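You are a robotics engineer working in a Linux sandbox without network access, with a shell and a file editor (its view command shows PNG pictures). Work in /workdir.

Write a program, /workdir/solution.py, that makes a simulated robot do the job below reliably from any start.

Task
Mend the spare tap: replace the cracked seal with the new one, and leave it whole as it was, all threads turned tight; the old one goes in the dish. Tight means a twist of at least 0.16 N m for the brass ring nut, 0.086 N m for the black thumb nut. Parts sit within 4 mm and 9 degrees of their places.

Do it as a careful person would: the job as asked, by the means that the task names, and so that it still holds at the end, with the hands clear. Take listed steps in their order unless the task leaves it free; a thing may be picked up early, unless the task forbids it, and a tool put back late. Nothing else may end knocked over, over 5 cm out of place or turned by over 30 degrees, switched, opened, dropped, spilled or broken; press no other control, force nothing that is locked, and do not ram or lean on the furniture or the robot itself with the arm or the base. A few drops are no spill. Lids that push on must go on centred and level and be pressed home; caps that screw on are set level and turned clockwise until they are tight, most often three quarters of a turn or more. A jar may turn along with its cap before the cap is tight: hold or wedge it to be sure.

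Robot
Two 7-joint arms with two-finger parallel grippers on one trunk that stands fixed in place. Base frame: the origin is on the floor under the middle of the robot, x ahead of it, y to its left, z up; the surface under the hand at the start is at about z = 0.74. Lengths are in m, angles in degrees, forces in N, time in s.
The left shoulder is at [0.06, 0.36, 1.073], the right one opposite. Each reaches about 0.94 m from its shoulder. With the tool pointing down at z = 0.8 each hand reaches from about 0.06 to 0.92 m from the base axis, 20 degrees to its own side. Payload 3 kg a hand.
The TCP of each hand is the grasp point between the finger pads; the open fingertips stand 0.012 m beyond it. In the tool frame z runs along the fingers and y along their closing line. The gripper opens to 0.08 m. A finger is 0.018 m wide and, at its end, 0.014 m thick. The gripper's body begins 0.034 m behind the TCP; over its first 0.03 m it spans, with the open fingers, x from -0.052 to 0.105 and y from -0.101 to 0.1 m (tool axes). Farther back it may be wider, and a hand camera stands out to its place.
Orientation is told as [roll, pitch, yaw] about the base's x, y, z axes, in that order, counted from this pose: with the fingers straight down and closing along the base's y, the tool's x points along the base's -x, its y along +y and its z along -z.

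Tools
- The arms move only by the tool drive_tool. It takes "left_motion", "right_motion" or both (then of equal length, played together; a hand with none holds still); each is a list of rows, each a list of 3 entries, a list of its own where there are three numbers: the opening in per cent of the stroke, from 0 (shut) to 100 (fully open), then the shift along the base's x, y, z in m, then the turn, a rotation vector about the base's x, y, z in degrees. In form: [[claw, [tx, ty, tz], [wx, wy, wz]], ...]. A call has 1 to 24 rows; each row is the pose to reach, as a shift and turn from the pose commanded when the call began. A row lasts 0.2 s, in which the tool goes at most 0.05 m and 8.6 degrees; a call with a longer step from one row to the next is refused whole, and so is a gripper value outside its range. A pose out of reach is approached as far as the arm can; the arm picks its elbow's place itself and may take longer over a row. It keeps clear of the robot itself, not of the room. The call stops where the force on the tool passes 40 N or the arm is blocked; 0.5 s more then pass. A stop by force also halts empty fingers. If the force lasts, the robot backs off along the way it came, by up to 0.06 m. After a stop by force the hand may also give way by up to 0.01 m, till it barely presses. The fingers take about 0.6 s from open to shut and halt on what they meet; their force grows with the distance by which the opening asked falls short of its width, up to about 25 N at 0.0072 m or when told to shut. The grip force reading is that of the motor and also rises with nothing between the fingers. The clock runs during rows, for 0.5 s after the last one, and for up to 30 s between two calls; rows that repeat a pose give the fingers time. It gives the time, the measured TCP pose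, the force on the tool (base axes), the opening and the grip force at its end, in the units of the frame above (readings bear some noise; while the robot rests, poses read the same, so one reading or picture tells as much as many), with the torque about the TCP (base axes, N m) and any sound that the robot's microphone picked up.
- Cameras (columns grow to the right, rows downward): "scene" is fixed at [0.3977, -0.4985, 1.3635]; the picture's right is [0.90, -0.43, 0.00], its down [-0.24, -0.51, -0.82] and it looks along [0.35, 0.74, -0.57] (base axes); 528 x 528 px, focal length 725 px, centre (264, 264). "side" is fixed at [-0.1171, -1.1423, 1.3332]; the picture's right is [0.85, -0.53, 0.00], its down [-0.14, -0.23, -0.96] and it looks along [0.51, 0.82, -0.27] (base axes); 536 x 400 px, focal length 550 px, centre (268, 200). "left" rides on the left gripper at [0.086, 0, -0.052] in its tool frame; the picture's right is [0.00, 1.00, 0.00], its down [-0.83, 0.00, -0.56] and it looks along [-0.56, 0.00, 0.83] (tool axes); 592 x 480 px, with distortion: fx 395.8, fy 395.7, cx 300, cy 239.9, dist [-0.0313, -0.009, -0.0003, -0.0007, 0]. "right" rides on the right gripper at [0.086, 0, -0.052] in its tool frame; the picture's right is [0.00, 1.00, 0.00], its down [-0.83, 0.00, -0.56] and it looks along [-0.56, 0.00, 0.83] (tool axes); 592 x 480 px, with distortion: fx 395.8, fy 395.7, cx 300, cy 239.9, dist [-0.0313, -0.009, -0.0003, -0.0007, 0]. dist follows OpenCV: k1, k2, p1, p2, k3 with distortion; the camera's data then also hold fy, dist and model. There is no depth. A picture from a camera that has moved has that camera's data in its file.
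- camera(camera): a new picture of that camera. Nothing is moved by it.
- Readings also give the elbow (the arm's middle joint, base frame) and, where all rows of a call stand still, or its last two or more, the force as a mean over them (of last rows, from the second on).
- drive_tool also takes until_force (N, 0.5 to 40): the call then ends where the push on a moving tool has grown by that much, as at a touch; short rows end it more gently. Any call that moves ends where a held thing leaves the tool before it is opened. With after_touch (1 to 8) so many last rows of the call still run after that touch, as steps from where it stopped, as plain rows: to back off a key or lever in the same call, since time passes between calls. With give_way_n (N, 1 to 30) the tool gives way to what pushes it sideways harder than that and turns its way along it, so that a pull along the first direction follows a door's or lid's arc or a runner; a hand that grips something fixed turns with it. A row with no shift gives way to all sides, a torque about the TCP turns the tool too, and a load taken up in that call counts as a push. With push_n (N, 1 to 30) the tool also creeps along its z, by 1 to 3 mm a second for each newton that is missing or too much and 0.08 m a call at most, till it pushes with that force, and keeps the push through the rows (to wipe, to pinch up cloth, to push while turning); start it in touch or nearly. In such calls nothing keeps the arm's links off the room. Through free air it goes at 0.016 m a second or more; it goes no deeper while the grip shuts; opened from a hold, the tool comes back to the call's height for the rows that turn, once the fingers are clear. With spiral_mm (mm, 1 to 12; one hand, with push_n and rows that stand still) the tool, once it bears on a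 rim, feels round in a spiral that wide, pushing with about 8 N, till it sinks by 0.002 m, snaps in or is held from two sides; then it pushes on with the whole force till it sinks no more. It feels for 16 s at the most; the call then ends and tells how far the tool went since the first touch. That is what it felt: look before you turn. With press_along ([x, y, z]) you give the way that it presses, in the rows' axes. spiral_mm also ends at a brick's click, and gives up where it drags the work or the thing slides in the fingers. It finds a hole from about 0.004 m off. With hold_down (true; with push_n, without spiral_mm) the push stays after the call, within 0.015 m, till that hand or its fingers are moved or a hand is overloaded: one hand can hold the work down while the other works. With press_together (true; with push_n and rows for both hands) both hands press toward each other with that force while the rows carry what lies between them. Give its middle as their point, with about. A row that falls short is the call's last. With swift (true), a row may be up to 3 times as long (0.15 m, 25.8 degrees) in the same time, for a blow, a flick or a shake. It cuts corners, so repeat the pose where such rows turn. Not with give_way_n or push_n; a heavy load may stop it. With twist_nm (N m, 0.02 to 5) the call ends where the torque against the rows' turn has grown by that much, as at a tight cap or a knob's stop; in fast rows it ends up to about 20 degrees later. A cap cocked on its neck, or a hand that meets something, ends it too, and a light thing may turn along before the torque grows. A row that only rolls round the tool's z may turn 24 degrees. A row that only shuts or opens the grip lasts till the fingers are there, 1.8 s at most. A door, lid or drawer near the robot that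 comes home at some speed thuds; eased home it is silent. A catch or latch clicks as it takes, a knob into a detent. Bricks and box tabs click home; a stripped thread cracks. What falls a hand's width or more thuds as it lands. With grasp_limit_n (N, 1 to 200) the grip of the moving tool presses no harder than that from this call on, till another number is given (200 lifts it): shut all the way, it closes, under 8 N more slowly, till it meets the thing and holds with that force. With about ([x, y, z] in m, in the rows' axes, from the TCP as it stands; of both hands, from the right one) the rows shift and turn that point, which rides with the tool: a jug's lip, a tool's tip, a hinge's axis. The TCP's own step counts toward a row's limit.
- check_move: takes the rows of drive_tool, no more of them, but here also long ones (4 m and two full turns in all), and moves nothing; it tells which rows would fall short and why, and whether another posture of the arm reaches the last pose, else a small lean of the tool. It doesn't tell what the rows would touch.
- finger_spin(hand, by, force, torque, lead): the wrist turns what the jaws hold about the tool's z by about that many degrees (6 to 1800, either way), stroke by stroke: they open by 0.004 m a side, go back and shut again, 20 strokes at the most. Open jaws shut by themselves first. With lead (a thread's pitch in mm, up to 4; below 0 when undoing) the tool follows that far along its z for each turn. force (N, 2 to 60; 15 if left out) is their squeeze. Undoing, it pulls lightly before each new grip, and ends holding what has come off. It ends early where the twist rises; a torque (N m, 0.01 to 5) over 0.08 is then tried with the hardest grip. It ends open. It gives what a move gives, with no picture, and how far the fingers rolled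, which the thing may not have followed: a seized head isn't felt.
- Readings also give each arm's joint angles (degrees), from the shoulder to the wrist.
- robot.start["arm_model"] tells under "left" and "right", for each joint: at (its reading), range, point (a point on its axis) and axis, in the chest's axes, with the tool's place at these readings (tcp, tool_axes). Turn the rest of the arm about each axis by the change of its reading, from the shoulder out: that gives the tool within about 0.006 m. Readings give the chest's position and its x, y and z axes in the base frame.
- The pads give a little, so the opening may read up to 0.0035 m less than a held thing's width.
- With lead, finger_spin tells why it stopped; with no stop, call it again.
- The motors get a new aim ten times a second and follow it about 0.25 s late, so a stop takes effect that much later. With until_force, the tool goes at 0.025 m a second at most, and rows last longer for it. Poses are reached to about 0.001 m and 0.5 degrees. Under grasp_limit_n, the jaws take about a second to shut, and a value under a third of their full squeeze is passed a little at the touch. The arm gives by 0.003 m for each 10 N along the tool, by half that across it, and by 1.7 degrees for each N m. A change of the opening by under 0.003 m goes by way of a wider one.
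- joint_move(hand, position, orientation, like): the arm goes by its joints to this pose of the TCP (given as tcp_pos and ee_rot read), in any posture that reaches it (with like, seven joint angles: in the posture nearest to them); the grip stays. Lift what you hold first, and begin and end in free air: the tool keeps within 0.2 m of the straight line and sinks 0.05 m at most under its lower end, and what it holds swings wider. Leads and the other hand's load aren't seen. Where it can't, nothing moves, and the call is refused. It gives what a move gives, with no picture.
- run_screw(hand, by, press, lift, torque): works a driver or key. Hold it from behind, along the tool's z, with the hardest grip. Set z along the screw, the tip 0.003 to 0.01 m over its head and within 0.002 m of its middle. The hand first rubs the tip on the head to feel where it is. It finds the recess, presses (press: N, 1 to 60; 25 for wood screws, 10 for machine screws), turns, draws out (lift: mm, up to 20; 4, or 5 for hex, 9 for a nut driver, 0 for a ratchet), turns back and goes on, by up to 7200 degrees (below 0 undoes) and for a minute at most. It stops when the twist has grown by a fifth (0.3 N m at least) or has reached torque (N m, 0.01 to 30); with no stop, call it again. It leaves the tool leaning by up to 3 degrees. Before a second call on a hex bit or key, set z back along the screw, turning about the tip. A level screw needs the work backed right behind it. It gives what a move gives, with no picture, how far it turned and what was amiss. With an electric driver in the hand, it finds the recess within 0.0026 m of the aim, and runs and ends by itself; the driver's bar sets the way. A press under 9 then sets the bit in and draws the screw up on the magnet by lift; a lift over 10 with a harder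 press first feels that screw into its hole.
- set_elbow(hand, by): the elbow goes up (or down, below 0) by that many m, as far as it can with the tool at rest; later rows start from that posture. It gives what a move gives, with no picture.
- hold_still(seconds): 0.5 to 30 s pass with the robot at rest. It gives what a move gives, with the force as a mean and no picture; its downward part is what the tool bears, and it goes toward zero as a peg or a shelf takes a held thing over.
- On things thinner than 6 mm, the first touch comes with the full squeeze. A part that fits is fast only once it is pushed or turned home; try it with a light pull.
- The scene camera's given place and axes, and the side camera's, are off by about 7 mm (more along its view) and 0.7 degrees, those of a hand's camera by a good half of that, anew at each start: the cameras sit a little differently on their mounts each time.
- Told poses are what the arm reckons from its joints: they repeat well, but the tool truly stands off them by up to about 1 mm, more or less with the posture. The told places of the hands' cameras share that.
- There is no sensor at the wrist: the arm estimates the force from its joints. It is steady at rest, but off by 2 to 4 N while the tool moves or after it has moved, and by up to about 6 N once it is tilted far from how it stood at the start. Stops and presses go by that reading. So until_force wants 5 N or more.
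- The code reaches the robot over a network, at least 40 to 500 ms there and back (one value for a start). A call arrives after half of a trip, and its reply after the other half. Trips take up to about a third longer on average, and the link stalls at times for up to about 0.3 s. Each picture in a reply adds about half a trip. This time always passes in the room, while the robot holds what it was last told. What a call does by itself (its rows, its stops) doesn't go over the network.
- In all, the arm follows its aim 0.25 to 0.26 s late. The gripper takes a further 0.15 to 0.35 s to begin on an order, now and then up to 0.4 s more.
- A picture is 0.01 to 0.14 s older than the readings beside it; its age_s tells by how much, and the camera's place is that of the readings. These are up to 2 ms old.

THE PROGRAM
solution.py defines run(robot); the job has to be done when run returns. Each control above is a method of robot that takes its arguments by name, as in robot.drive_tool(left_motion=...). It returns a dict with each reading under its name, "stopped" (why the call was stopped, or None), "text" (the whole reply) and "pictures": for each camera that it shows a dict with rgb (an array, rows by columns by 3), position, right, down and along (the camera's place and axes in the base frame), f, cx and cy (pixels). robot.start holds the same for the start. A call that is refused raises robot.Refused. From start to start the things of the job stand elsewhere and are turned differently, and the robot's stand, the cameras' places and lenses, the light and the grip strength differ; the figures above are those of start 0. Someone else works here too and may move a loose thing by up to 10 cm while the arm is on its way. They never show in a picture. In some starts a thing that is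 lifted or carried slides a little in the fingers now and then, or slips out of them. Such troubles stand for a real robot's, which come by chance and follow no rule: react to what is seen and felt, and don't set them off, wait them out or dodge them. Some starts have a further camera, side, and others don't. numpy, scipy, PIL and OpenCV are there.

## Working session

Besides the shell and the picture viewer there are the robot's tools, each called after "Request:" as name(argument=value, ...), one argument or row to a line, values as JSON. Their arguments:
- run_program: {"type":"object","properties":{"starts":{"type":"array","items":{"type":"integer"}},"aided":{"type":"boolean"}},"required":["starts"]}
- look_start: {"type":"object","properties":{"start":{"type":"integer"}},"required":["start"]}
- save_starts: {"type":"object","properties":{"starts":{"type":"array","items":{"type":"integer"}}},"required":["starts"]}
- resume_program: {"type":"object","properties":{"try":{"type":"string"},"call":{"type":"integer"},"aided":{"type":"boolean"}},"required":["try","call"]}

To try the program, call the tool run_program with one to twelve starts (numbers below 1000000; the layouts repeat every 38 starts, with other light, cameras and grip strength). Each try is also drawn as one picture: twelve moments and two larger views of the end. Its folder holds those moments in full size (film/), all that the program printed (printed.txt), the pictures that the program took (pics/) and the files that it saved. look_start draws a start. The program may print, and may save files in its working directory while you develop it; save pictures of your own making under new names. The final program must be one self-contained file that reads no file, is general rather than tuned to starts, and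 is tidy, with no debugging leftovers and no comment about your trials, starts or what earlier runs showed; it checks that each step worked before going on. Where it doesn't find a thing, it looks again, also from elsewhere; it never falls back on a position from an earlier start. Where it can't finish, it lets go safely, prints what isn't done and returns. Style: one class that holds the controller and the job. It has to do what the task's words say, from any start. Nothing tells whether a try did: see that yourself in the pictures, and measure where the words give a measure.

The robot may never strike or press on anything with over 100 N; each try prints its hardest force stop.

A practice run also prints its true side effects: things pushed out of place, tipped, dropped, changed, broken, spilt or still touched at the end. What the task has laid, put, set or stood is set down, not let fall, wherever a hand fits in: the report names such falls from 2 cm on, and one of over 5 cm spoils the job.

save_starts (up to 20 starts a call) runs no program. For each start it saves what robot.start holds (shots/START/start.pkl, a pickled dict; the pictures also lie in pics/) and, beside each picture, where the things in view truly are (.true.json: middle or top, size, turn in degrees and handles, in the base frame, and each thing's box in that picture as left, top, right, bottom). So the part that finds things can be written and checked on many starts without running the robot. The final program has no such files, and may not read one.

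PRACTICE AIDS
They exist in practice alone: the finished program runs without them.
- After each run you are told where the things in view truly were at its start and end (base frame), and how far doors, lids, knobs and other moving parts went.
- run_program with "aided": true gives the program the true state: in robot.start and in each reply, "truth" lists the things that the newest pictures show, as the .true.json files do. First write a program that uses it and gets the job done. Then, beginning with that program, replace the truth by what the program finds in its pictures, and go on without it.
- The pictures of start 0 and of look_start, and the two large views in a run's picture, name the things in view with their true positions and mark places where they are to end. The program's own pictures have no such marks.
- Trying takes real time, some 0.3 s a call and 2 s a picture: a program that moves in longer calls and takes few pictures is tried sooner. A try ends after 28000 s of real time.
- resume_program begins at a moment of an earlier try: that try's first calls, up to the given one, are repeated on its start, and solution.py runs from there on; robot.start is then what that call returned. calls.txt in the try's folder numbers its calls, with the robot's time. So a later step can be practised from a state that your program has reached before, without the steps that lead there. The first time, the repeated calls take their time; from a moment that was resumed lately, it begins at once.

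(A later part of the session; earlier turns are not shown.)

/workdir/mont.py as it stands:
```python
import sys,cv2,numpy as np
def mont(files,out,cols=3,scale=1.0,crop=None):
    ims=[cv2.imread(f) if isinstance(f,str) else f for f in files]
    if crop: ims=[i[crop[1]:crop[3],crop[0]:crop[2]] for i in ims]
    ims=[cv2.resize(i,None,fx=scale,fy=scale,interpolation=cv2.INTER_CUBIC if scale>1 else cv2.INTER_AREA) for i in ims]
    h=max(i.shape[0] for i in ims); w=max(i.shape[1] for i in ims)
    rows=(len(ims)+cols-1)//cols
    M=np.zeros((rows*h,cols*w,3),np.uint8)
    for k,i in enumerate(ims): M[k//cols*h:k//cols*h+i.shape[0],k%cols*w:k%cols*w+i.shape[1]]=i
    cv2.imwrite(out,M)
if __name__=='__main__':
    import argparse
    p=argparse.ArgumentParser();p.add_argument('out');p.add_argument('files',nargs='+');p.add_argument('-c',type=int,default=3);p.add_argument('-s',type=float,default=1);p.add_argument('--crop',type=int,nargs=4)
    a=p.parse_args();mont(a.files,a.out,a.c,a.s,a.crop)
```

Request:
resume_program(
  try="runs/011_start1",
  call=145,
  aided=true,
)

```text
start 1: the program ran to its end; ended at 628 s after 59 calls; force stops 0; side effects: mt worn is still touched; picture: runs/013_start1/film.png
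truly, at the start (base frame, m): new seal middle [0.685, 0.039, 0.744], turned -109.0 degrees; swivel spout middle [0.759, 0.063, 0.814], turned -125.0 degrees; chrome handle middle [0.761, 0.115, 0.858], turned -90.0 degrees; brass ring nut middle [0.795, 0.115, 0.832], turned -90.0 degrees; chrome dome middle [0.795, 0.115, 0.845], turned -90.0 degrees; black thumb nut middle [0.795, 0.115, 0.871], turned -90.0 degrees; cracked seal middle [0.795, 0.115, 0.775], turned -90.0 degrees; dish inside top [0.705, 0.261, 0.744], turned -68.0 degrees; short siphon middle [0.76, -0.17, 0.827], turned -90.0 degrees; air valve middle [0.64, -0.19, 0.756], turned -90.0 degrees; wooden valve holder middle [0.64, -0.19, 0.748], turned -90.0 degrees; pump chamber middle [0.725, -0.27, 0.764], turned -90.0 degrees; neck gasket middle [0.635, -0.285, 0.747], turned -90.0 degrees; wooden siphon holder middle [0.76, -0.17, 0.77], turned -90.0 degrees; dish middle [0.705, 0.261, 0.751], turned -68.0 degrees; small pump flask middle [0.76, -0.423, 0.817], turned -90.0 degrees
truly, at the end (base frame, m): new seal middle [0.685, 0.039, 0.744], turned -109.0 degrees; swivel spout middle [0.753, 0.485, 0.774], turned -124.0 degrees; chrome handle middle [0.686, 0.38, 0.746], turned -90.0 degrees; brass ring nut middle [0.629, 0.191, 0.746], turned -3.0 degrees; chrome dome middle [0.8, 0.38, 0.746], turned -90.0 degrees; black thumb nut middle [0.619, 0.13, 0.747], turned -108.0 degrees; cracked seal middle [0.794, 0.116, 0.893], turned -91.0 degrees; dish inside top [0.705, 0.261, 0.744], turned -68.0 degrees; short siphon middle [0.76, -0.17, 0.827], turned -90.0 degrees; tap leaflet middle [0.95, 0.245, 0.883], turned -93.0 degrees; dish middle [0.705, 0.261, 0.751], turned -68.0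 degrees; wooden siphon holder middle [0.76, -0.17, 0.77], turned -90.0 degrees; pump chamber middle [0.725, -0.27, 0.764], turned -90.0 degrees; flask leaflet middle [0.957, -0.245, 0.883], turned -90.0 degrees
truly, parts that move: door lever turns from 0 (shut) to 40 (open) degrees: -0 at the start, -0 to -0 on the way, -0 at the end
.6] None
cmd [-0.61 -0.35  0.  ] meas [0.  0.  0.6] F [3.0, 0.4, 1.6] [-0.2, 49.7, 119.6] None
cmd [-0.91 -0.52  0.  ] meas [ 0.  -0.1  0.6] F [3.1, 0.5, 1.6] [-0.2, 49.7, 119.6] None
cmd [-1.21 -0.7   0.  ] meas [ 0.  -0.1  0.6] F [3.1, 0.5, 1.8] [-0.2, 49.7, 119.6] None
cmd [-1.52 -0.87  0.  ] meas [ 0.  -0.1  0.6] F [6.5, 0.7, 1.1] [-0.3, 49.7, 119.6] None
cmd [-1.21 -0.7   0.  ] meas [ 0.  -0.1  0.7] F [6.5, 0.5, 1.1] [-0.3, 49.7, 119.6] None
cmd [-0.91 -0.52  0.  ] meas [ 0.  -0.1  0.8] F [3.7, 0.6, 1.7] [-0.2, 49.7, 119.6] None
cmd [-0.61 -0.35  0.  ] meas [ 0.  -0.1  0.8] F [3.7, 0.5, 1.7] [-0.2, 49.7, 119.6] None
cmd [-0.3  -0.17  0.  ] meas [ 0.  -0.1  0.8] F [3.7, 0.5, 1.8] [-0.2, 49.7, 119.6] None
cmd [0. 0. 0.] meas [ 0.1 -0.2  0.7] F [0.4, 0.3, 1.7] [-0.1, 49.7, 119.6] None
cmd [  0.   0. 100.] meas [ -0.6   0.4 100.8] F [-0.7, 1.0, 0.7] [-0.1, 49.7, 119.6] None
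cmd [  0.   0. 100.] meas [ -0.5   0.5 100.5] F [-0.5, 1.5, 1.1] [-0.1, 49.7, 119.6] None
cmd [  0.2   0.  100. ] meas [ -0.5   0.5 100.5] F [-0.7, 1.4, 0.9] [-0.1, 49.7, 119.6] None
cmd [  0.4   0.  100. ] meas [ -0.5   0.5 100.6] F [-0.6, 1.4, 1.1] [-0.1, 49.7, 119.6] None
cmd [  0.6   0.  100. ] meas [  0.4   0.9 100.6] F [-0.5, 1.1, 1.2] [-0.1, 49.7, 119.6] None
cmd [  0.4   0.  100. ] meas [  0.4   0.8 100.9] F [-0.7, 0.9, 1.5] [-0.1, 49.7, 119.6] None
cmd [  0.2   0.  100. ] meas [  0.4   0.8 100.8] F [-0.5, 0.9, 1.6] [-0.1, 49.7, 119.6] None
cmd [  0.   0. 100.] meas [ -0.5   0.1 100.9] F [-0.9, 0.6, 2.3] [-0.1, 49.7, 119.6] None
cmd [ 0.  0. 97.] meas [-0.6  0.6 97.8] F [-0.7, 0.8, 1.7] [-0.1, 49.7, 119.6] None
cmd [ 0.  0. 94.] meas [-0.6  0.4 94.6] F [-0.8, 0.5, 2.8] [-0.1, 49.7, 119.6] None
cmd [ 0.  0. 91.] meas [-0.5  0.5 91.6] F [-0.8, 0.5, 2.2] [-0.1, 49.7, 119.6] None
cmd [ 0.  0. 94.] meas [-0.7  0.4 94.7] F [-0.5, 0.9, 1.3] [-0.1, 49.7, 119.6] None
cmd [  0.   0. 124.] meas [ -0.5   0.5 124.3] F [-0.7, 0.1, 1.0] [-0.1, 49.6, 119.6] None
cmd [ 30.  30. 124.] meas [ 30.2  30.1 124.5] F [-1.2, -0.3, 3.5] [-0.1, 49.7, 119.6] None
cmd [  0.   0. 124.] meas [  0.1   0.2 125. ] F [-0.1, 0.2, 2.0] [-0.1, 49.7, 119.6] None
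cmd [  0.   0. 124.] meas [  0.2   0.4 124.9] F [0.2, -0.2, 2.1] [-0.1, 49.7, 119.6] None
cmd [  0.   0. 124.] meas [  0.2   0.4 124.9] F [0.4, -0.1, 2.1] [-0.1, 49.7, 119.6] None
cmd [  0.   0. 104.] meas [ -0.6   0.3 104.2] F [0.4, -0.6, 2.0] [-0.1, 49.7, 119.6] None
cmd [  0.   0. 104.] meas [ -0.1   0.4 104.7] F [0.4, -0.1, 2.4] [-0.1, 49.7, 119.6] None
```

```bash
cd /workdir; R=$(ls -d runs/*|tail -1); cat $R/printed.txt | head -45
```

```text
cmd [ 0.18 -0.3   0.  ] meas [0.4 0.  1.2] F [0.4, 0.4, 0.8] [-0.1, 49.7, 119.6] None
cmd [ 0.35 -0.61  0.  ] meas [0.4 0.  1.2] F [0.4, 0.4, 0.8] [-0.1, 49.7, 119.6] None
cmd [ 0.53 -0.91  0.  ] meas [ 0.6 -0.7  1.1] F [0.2, 1.2, 1.1] [-0.1, 49.6, 119.6] None
cmd [ 0.7  -1.21  0.  ] meas [ 0.5 -0.7  1.1] F [0.1, 1.4, 0.8] [-0.1, 49.6, 119.6] None
cmd [ 0.88 -1.52  0.  ] meas [ 0.5 -0.7  1.1] F [0.0, 1.6, 0.9] [-0.1, 49.7, 119.6] None
cmd [ 0.7  -1.21  0.  ] meas [ 0.5 -0.7  1.1] F [0.0, 1.5, 0.8] [-0.1, 49.7, 119.6] None
cmd [ 0.53 -0.91  0.  ] meas [ 0.5 -0.7  1.1] F [0.0, 1.3, 0.9] [-0.1, 49.7, 119.6] None
cmd [ 0.35 -0.61  0.  ] meas [ 0.5 -0.7  1.1] F [0.0, 1.5, 0.9] [-0.1, 49.7, 119.6] None
cmd [ 0.18 -0.3   0.  ] meas [ 0.2 -0.3  1. ] F [-0.2, 0.2, 0.9] [-0.1, 49.7, 119.6] None
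cmd [0. 0. 0.] meas [ 0.2 -0.3  1. ] F [-0.2, 0.1, 0.9] [-0.1, 49.7, 119.6] None
cmd [-0.18  0.3   0.  ] meas [0.1 0.2 0.8] F [1.1, -1.7, 1.3] [-0.1, 49.7, 119.5] None
cmd [-0.35  0.61  0.  ] meas [0.2 0.3 0.8] F [1.3, -1.7, 1.7] [-0.1, 49.7, 119.6] None
cmd [-0.53  0.91  0.  ] meas [0.1 0.2 0.7] F [4.2, -2.1, 1.4] [-0.2, 49.8, 119.6] None
cmd [-0.7   1.21  0.  ] meas [0.1 0.2 0.7] F [4.2, -2.0, 1.4] [-0.2, 49.8, 119.5] None
cmd [-0.88  1.52  0.  ] meas [0.1 0.3 0.7] F [5.6, -3.6, 1.1] [-0.2, 49.8, 119.5] None
cmd [-0.7   1.21  0.  ] meas [0.1 0.3 0.7] F [5.7, -3.5, 1.0] [-0.2, 49.8, 119.5] None
cmd [-0.53  0.91  0.  ] meas [0.1 0.2 0.8] F [4.3, -2.2, 1.3] [-0.2, 49.8, 119.5] None
cmd [-0.35  0.61  0.  ] meas [0.1 0.2 0.8] F [4.2, -2.2, 1.3] [-0.2, 49.8, 119.5] None
cmd [-0.18  0.3   0.  ] meas [0.1 0.2 0.8] F [4.1, -2.3, 1.3] [-0.2, 49.8, 119.5] None
cmd [0. 0. 0.] meas [0.2 0.2 0.6] F [-0.3, 0.2, 1.5] [-0.1, 49.7, 119.6] None
cmd [0.3  0.17 0.  ] meas [0.2 0.2 0.7] F [-0.6, 0.3, 1.3] [-0.1, 49.7, 119.6] None
cmd [0.61 0.35 0.  ] meas [0.1 0.2 0.7] F [-0.5, 0.5, 1.3] [-0.1, 49.7, 119.6] None
cmd [0.91 0.52 0.  ] meas [0.8 0.4 0.7] F [-1.2, -2.3, 2.0] [0.0, 49.7, 119.6] None
cmd [1.21 0.7  0.  ] meas [0.9 0.4 0.7] F [-1.2, -2.7, 2.1] [0.0, 49.7, 119.6] None
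cmd [1.52 0.87 0.  ] meas [0.9 0.4 0.6] F [-1.1, -2.7, 2.1] [0.0, 49.7, 119.6] None
cmd [1.21 0.7  0.  ] meas [0.9 0.4 0.6] F [-1.1, -2.6, 2.0] [0.0, 49.7, 119.6] None
cmd [0.91 0.52 0.  ] meas [0.9 0.4 0.5] F [-1.1, -2.7, 2.0] [0.0, 49.7, 119.6] None
cmd [0.61 0.35 0.  ] meas [0.9 0.3 0.5] F [-0.8, -0.8, 2.0] [-0.1, 49.7, 119.6] None
cmd [0.3  0.17 0.  ] meas [0.1 0.2 0.6] F [0.9, 0.2, 1.8] [-0.2, 49.7, 119.6] None
cmd [0. 0. 0.] meas [0.1 0.1 0.6] F [1.1, 0.2, 1.8] [-0.1, 49.7, 119.6] None
cmd [-0.3  -0.17  0.  ] meas [0.1 0.1 0.6] F [1.0, 0.1, 1.7] [-0.1, 49.7, 119.6] None
cmd [-0.61 -0.35  0.  ] meas [0.  0.  0.6] F [3.0, 0.4, 1.6] [-0.2, 49.7, 119.6] None
cmd [-0.91 -0.52  0.  ] meas [ 0.  -0.1  0.6] F [3.1, 0.5, 1.6] [-0.2, 49.7, 119.6] None
cmd [-1.21 -0.7   0.  ] meas [ 0.  -0.1  0.6] F [3.1, 0.5, 1.8] [-0.2, 49.7, 119.6] None
cmd [-1.52 -0.87  0.  ] meas [ 0.  -0.1  0.6] F [6.5, 0.7, 1.1] [-0.3, 49.7, 119.6] None
cmd [-1.21 -0.7   0.  ] meas [ 0.  -0.1  0.7] F [6.5, 0.5, 1.1] [-0.3, 49.7, 119.6] None
cmd [-0.91 -0.52  0.  ] meas [ 0.  -0.1  0.8] F [3.7, 0.6, 1.7] [-0.2, 49.7, 119.6] None
cmd [-0.61 -0.35  0.  ] meas [ 0.  -0.1  0.8] F [3.7, 0.5, 1.7] [-0.2, 49.7, 119.6] None
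cmd [-0.3  -0.17  0.  ] meas [ 0.  -0.1  0.8] F [3.7, 0.5, 1.8] [-0.2, 49.7, 119.6] None
cmd [0. 0. 0.] meas [ 0.1 -0.2  0.7] F [0.4, 0.3, 1.7] [-0.1, 49.7, 119.6] None
cmd [  0.   0. 100.] meas [ -0.6   0.4 100.8] F [-0.7, 1.0, 0.7] [-0.1, 49.7, 119.6] None
cmd [  0.   0. 100.] meas [ -0.5   0.5 100.5] F [-0.5, 1.5, 1.1] [-0.1, 49.7, 119.6] None
cmd [  0.2   0.  100. ] meas [ -0.5   0.5 100.5] F [-0.7, 1.4, 0.9] [-0.1, 49.7, 119.6] None
cmd [  0.4   0.  100. ] meas [ -0.5   0.5 100.6] F [-0.6, 1.4, 1.1] [-0.1, 49.7, 119.6] None
cmd [  0.6   0.  100. ] meas [  0.4   0.9 100.6] F [-0.5, 1.1, 1.2] [-0.1, 49.7, 119.6] None
```

```bash
cd /workdir; ls; cat base.py; cat geo.py; cat kin.py
```

```text
base.py
corr1.npy
e1.py
e10.py
e2.py
e3.py
e4.py
e5.py
e6.py
e7.py
e8.py
e9.py
geo.py
kin.py
mont.py
pics
rot.py
runs
shots
solution.py
start0
summ.py
t1.py
t2.py
v
import numpy as np, cv2, pickle
from scipy.spatial.transform import Rotation as Rot
DOWN = np.diag([-1.0, 1.0, -1.0])
def ori(yaw=0.0, pitch=0.0, roll=0.0):
    return Rot.from_euler('xyz', [roll, pitch, yaw], degrees=True).as_matrix()
class B:
    def __init__(s, robot):
        s.r = robot; s.last = robot.start; s.n = 0
        s.claw = {h: min(100, s.last[h+'_grip_width']/0.08*100) for h in ('left','right')}
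    def pos(s, h='left'): return np.array(s.last[h+'_tcp_pos'], float)
    def rot(s, h='left'): return Rot.from_euler('xyz', s.last[h+'_ee_rot'], degrees=True).as_matrix()
    def log(s, tag, h='left'):
        l = s.last
        print(f"[{l['time']:.1f}] {tag}: p={l[h+'_tcp_pos']} r={l[h+'_ee_rot']} F={l[h+'_contact_force']} T={l[h+'_wrist_torque']} w={l[h+'_grip_width']} gf={l[h+'_gripper_force']} q={l[h+'_joint angles']} stop={l['stopped']}")
    def move(s, p, R=None, h='left', claw=None, step=0.04, astep=8.0, hold=0, **kw):
        p0, R0 = s.pos(h), s.rot(h)
        if R is None: R = R0
        d = np.array(p, float) - p0
        w = Rot.from_matrix(R @ R0.T).as_rotvec(degrees=True)
        n = max(1, int(np.ceil(max(np.linalg.norm(d)/step, np.linalg.norm(w)/astep))))
        if claw is not None: s.claw[h] = claw
        while n > 0:
            k = min(n, 24-hold)
            dd, ww = d/n, w/n
            rows = [[s.claw[h], (dd*(i+1)).tolist(), (ww*(i+1)).tolist()] for i in range(k)]
            if k == n: rows += [rows[-1]]*hold
            s.last = s.r.drive_tool(**{h+'_motion': rows}, **kw)
            d, w, n = d-dd*k, w-ww*k, n-k
            if s.last['stopped']: break
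        s.log('move', h)
        return s.last
    def snap(s, cam='left', name=None):
        r = s.r.camera(camera=cam)
        p = r['pictures'][cam]
        s.n += 1
        pickle.dump({'pic': p, 'state': {k: v for k, v in s.last.items() if k != 'pictures'}, 'truth': r.get('truth')}, open(f"{name or s.n}_{cam}.pkl", 'wb'))
        return p
    def call(s, name, h='left', **kw):
        s.last = getattr(s.r, name)(**kw)
        s.log(name, h); s.extra()
        return s.last
    def extra(s):
        t = [l for l in s.last['text'].split('\n') if not l.startswith(('left_','right_','time','chest','right joints','left joints'))]
        if t: print('    >>', t)
    def truth(s, *names):
        T = s.last.get('truth') or []
        if isinstance(T, dict): T = T['things']
        for t in T:
            if any(n in t['name'] for n in names): print('     T', t['name'], t.get('centre'), t['yaw'], t.get('tilt'), t.get('foot_top_z'))
    def grip(s, claw, h='left', **kw):
        s.claw[h] = claw
        return s.call('drive_tool', h, **{h+'_motion': [[claw,[0,0,0],[0,0,0]]]}, **kw)
    def turn(s, deg, dz=0, step=12, **kw):
        n = int(np.ceil(abs(deg)/step))
        return s.call('drive_tool', left_motion=[[s.claw['left'],[0,0,dz*(i+1)/n],[0,0,deg*(i+1)/n]] for i in range(n)], **kw)
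    def put(b,xy,z,R,op):
        b.move([*b.pos()[:2],0.93], step=0.02)
        b.move([*xy,0.93],R); b.move([*xy,z+0.008],R); b.move([*xy,z-0.003],R,step=0.004,until_force=5)
        b.grip(op); b.move([*xy,0.93],R)
def lean(heading,tilt):
    return (Rot.from_euler('z',heading+180,degrees=True)*Rot.from_euler('y',tilt,degrees=True)).as_matrix()
def hd(h): return np.array([np.cos(np.radians(h)),np.sin(np.radians(h)),0])
import numpy as np, cv2, pickle, glob
from scipy.spatial.transform import Rotation as Rot
from scipy.optimize import least_squares
DOWN = np.diag([-1.0, 1.0, -1.0])
def load(f): return pickle.load(open(f,'rb'))
class Cam:
    def __init__(s, pic, corr=None):
        s.pic=pic; s.rgb=pic['rgb']
        s.R0=np.array([pic['right'],pic['down'],pic['along']],float).T
        U,_,V=np.linalg.svd(s.R0); s.R0=U@V
        s.p0=np.array(pic['position'],float)
        s.K=np.array([[pic['f'],0,pic['cx']],[0,pic.get('fy',pic['f']),pic['cy']],[0,0,1]])
        s.d=np.array(pic.get('dist',np.zeros(5)),float)
        s.set(np.zeros(6) if corr is None else corr)
    def set(s,c):
        s.R=s.R0@Rot.from_rotvec(c[3:6]).as_matrix(); s.p=s.p0+s.R0@c[:3]; return s
    def proj(s,P):
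        X=(np.atleast_2d(P)-s.p)@s.R
        x,y=X[:,0]/X[:,2],X[:,1]/X[:,2]; r=x*x+y*y; k1,k2,p1,p2,k3=s.d
        g=1+k1*r+k2*r*r+k3*r**3
        return np.c_[s.K[0,0]*(x*g+2*p1*x*y+p2*(r+2*x*x))+s.K[0,2], s.K[1,1]*(y*g+p1*(r+2*y*y)+2*p2*x*y)+s.K[1,2]]
    def ray(s,uv):
        n=cv2.undistortPoints(np.array(uv,float).reshape(-1,1,2),s.K,s.d).reshape(-1,2)
        return np.c_[n,np.ones(len(n))]@s.R.T
    def plane(s,uv,p,n=(0,0,1)):
        d=s.ray(uv); n=np.array(n,float)
        t=((np.array(p)-s.p)@n)/(d@n); return s.p+d*t[:,None]
    def ortho(s,o,ex,ey,w,h,res):
        u,v=np.meshgrid(np.arange(w),np.arange(h))
        P=np.array(o)+u.reshape(-1,1)*res*np.array(ex)+v.reshape(-1,1)*res*np.array(ey)
        uv=s.proj(P).astype(np.float32).reshape(h,w,2)
        return cv2.remap(s.rgb,uv[...,0],uv[...,1],cv2.INTER_CUBIC)
import numpy as np, pickle
from scipy.spatial.transform import Rotation as Rot
from scipy.optimize import least_squares
DOWN = np.diag([-1.0, 1.0, -1.0])
st=pickle.load(open('/workdir/shots/1/start.pkl','rb'))
M=st['arm_model']['left']; chest=np.array(st['chest position'])
AT=np.array(M['at']); RG=np.array(M['range']); PT=np.array(M['point']); AX=np.array(M['axis']); AX/=np.linalg.norm(AX,axis=1)[:,None]
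def fk(q):
    R=np.eye(3); t=np.zeros(3); J=[]
    Rs=Rot.from_rotvec(AX*np.radians(np.array(q)-AT)[:,None]).as_matrix()
    for i in range(7):
        J.append((R@PT[i]+t+chest,R@AX[i]))
        t=t+R@(PT[i]-Rs[i]@PT[i]); R=R@Rs[i]
    return R@np.array(M['tcp'])+t+chest, R@np.array(M['tool_axes']).T, J
def lean(heading,tilt):
    "fingers point along heading; camera side up"
    return (Rot.from_euler('z',heading+180,degrees=True)*Rot.from_euler('y',tilt,degrees=True)).as_matrix()
def ik(p,R,q0,w=0.002):
    def f(q):
        pp,RR,_=fk(q)
        return np.r_[(pp-p)*100,Rot.from_matrix(RR@(R@DOWN).T).as_rotvec()*20,w*(q-q0)*np.array([.3,.3,1,.3,.3,.3,.1])]
    r=least_squares(f,np.clip(q0,RG[:,0]+6,RG[:,1]-6),bounds=(RG[:,0]+5,RG[:,1]-5))
    return r.x,np.linalg.norm(r.fun[:6])
if __name__=='__main__':
    np.set_printoptions(precision=0,suppress=True,linewidth=150)
    print((lean(0,50)@DOWN).round(2).tolist())
    for p in ([0.795,0.115,0.785],[0.845,0.215,0.785],[0.795,0.215,0.89],[0.78,0.35,0.756],[0.68,0.15,0.756]):
        for h in (-90,-60,-40,-20,0,20,40,60,90):
            q,e=ik(np.array(p),lean(h,50),np.array([15,45,0,90,0,20,(h-180+15) if h>-50 else h+195.]))
            print(p,h,q,round(e,2))
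```

```bash
cd /workdir; cat e10.py; cat e9.py; cat t2.py; cat rot.py; ls runs runs/012_start1; cat shots/0/*.true.json | head -150
```

```text
def run(robot):
    b = B(robot); b.claw['left']=0
    np.set_printoptions(precision=2,suppress=True)
    cmd=b.pos().copy(); p0=cmd.copy()
    def step(d,n=1,hold=0,**kw):
        nonlocal cmd
        d=np.array(d)*1e-3
        rows=[[0,(d*(i+1)/n).tolist(),[0,0,0]] for i in range(n)]; rows+=[rows[-1]]*hold
        b.last=robot.drive_tool(left_motion=rows,**kw); cmd=cmd+d
        print('cmd',(cmd-p0)*1e3,'meas',(b.pos()-p0)*1e3,'F',b.last['left_contact_force'],b.last['left_ee_rot'],b.last['stopped'] and 'STOP')
    for ax in (hd(-60),hd(30)):
        for s in [1]*5+[-1]*10+[1]*5:
            step(ax*0.35*s,1,2)
    step([0,0,100],20)
    for d in ([0,0,0],[0.2,0,0],[0.2,0,0],[0.2,0,0],[-.2,0,0],[-.2,0,0],[-.2,0,0],[0,0,-3],[0,0,-3],[0,0,-3],[0,0,3],[0,0,30],[30,30,0],[-30,-30,0],[0,0,0],[0,0,0],[0,0,-20],[0,0,0]):
        step(d,max(1,int(np.linalg.norm(d)/5)))
def run(robot):
    b = B(robot); b.claw['left']=0
    A=np.array([0.7955,0.115,0])
    R=lean(-60,50); off=-hd(-60)*0.005; G=A+off
    b.move([0.55,-0.3,1.0], ori(0,0), h='right')
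    S=np.array([0.62,0.30,0])
    b.move(S+[0,0,0.9],R); b.move(S+[0,0,0.77],R); b.move(S+[0,0,0.752],R,step=0.004,until_force=5); b.grip(80); b.truth('cracked')
    b.move(S+[0,0,0.86],R)
    N=np.array([0.685,0.039,0])+off
    b.move(N+[0,0,0.86],R); b.snap(); b.move(N+[0,0,0.757],R,until_force=6); b.grip(0); b.truth('new seal')
    b.move(N+[0,0,0.90],R); b.move(G+[0,0,0.90],R); b.snap(); b.truth('new seal')
    b.move(G+[0,0,0.78],R,step=0.005,until_force=6); b.truth('new seal')
    b.grip(80); b.move(G+[0,0,0.92],R); b.snap(); b.truth('new seal')
    b.move([0.74,0.3,0.95],ori(90,0)); b.move([0.74,0.4,0.95],ori(0,0)); b.move([0.74,0.45,0.93],ori(-124,0),claw=50)
    P=np.array([0.753,0.485,0])-0.063*hd(-124)+0.055*hd(-124)
    b.move(P+[0,0,0.86],ori(-124,0)); b.snap()
    b.move(P+[0,0,0.772],ori(-124,0),until_force=6); b.snap(); b.grip(0); b.truth('spout')
    b.move(P+[0,0,0.92],ori(-124,0)); b.snap(); b.truth('spout')
    G=A+0.055*hd(-125)
    b.move(G+[0,0,0.92],ori(-125,0)); b.snap(); b.truth('spout')
    b.move(G+[0,0,0.805],ori(-125,0),step=0.005,until_force=6); b.snap(); b.truth('spout')
    b.grip(50); b.move(G+[0,0,0.93],ori(-125,0)); b.truth('spout')
    b.move([0.70,-0.04,0.93], ori(60,-40), h='right')
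    P=np.array([0.629,0.191,0])
    b.move(P+[0,0,0.9],ori(-30,0),claw=80); b.move(P+[0,0,0.754],ori(-33,0),until_force=6); b.grip(0); b.truth('ring nut')
    b.move(P+[0,0,0.9],ori(-33,0)); b.move(A+[0,0,0.9],ori(60,0)); b.snap(); b.truth('ring nut')
    b.move(A+[0,0,0.842],ori(60,0),step=0.004,until_force=6); b.snap(); b.snap('right'); b.truth('ring nut')
from geo import *
from mont import mont
fs=['runs/004_start1/%d_left.pkl'%i for i in (7,8,9,10)]+['runs/006_start1/%d_left.pkl'%i for i in (2,3)]+['runs/009_start1/%d_left.pkl'%i for i in (1,3,4,5)]+['runs/008_start1/11_left.pkl','runs/008_start1/13_left.pkl']
pts=[[(59.5,88),(324.5,89.5),(59,279),(323.5,279)],[(461.5,87),(727.5,89.5),(460.5,278.5),(726.5,279.5)],[(858.5,73.5),None,(859,270),(1127.5,271)],[(1257,56),(1533,59),(1257,257),(1534,259.5)],
[(79,498),None,(77.5,688.5),None],[None,(719,501),(451,690),None],[None,(1119,506.5),None,(1117,695.5)],[(1261.5,486),(1527.5,488.5),(1261,678),(1526,679)],
[(70,884),(336.5,885.5),(69.5,1076),(335.5,1077)],[None,None,(472,1055),(749,1056)],[(879,897),None,(878,1087),None],[(1279,898),None,(1277.5,1088),None]]
obs=[];cams=[]
for k,(f,ps) in enumerate(zip(fs,pts)):
    c=Cam(load(f)['pic']);cams.append(c)
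    for j,p in enumerate(ps):
        if p is None: continue
        u,v=p[0]-400*(k%4),p[1]-400*(k//4)
        obs.append((k,j,c.proj([0.875-v*0.0004,0.195-u*0.0004,0.755])[0]))
def res(x):
    for c in cams:c.set(x[:6])
    cx,cy,z,a,b,yaw=x[6:]
    S=np.array([[a,b],[a,-b],[-a,b],[-a,-b]])@np.array([[np.cos(yaw),np.sin(yaw)],[-np.sin(yaw),np.cos(yaw)]])
    return np.concatenate([cams[k].proj([cx+S[j,0],cy+S[j,1],z])[0]-uv for k,j,uv in obs])
r=least_squares(res,[0]*6+[.795,.115,.755,.038,.053,0],x_scale=1e-3)
print(np.round(r.x,5),np.degrees(r.x[3:6]),np.std(r.fun)); print(np.round(r.fun,1))
np.save('corr1.npy',r.x[:6])
c=Cam(load('runs/009_start1/5_left.pkl')['pic'],r.x[:6])
d=np.array([np.cos(np.radians(-125)),np.sin(np.radians(-125)),0])
res_=0.00015
im=c.ortho(np.array([r.x[6],r.x[7],0.88])-0.04*d,d,[0,0,-1],1400,900,res_)[...,::-1].copy()
for k in range(0,21):
    x=int(k*0.01/res_); cv2.line(im,(x,0),(x,899),(0,255,0),1); cv2.putText(im,str(k*10-40),(x+2,12),0,0.45,(0,255,255),1)
for k in range(0,14):
    y=int(k*0.01/res_); cv2.line(im,(0,y),(1399,y),(0,255,0),1); cv2.putText(im,str(880-k*10),(2,y-2),0,0.45,(0,255,255),1)
cv2.imwrite('v/a.png',im); print(c.p)
import sys,cv2,pickle,argparse
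from mont import mont
p=argparse.ArgumentParser();p.add_argument('out');p.add_argument('files',nargs='+');p.add_argument('-c',type=int,default=3);p.add_argument('-s',type=float,default=1);p.add_argument('--crop',type=int,nargs=4);p.add_argument('-n',action='store_true')
a=p.parse_args()
ims=[]
for f in a.files:
    i=cv2.imread(f) if f.endswith('png') else pickle.load(open(f,'rb'))['pic']['rgb'][...,::-1].copy()
    ims.append(i if a.n else cv2.rotate(i,cv2.ROTATE_180))
mont(ims,a.out,a.c,a.s,a.crop)
runs:
002_start1
004_start1
005_start1
006_start1
007_start1
008_start1
009_start1
010_start1
011_start1
012_start1
013_start1

runs/012_start1:
10_left.pkl
11_right.pkl
1_left.pkl
2_left.pkl
3_left.pkl
4_left.pkl
5_left.pkl
6_left.pkl
7_left.pkl
8_left.pkl
9_left.pkl
calls.txt
film
film.png
pics
printed.txt
solution.pycat: 'shots/0/*.true.json': No such file or directory
```

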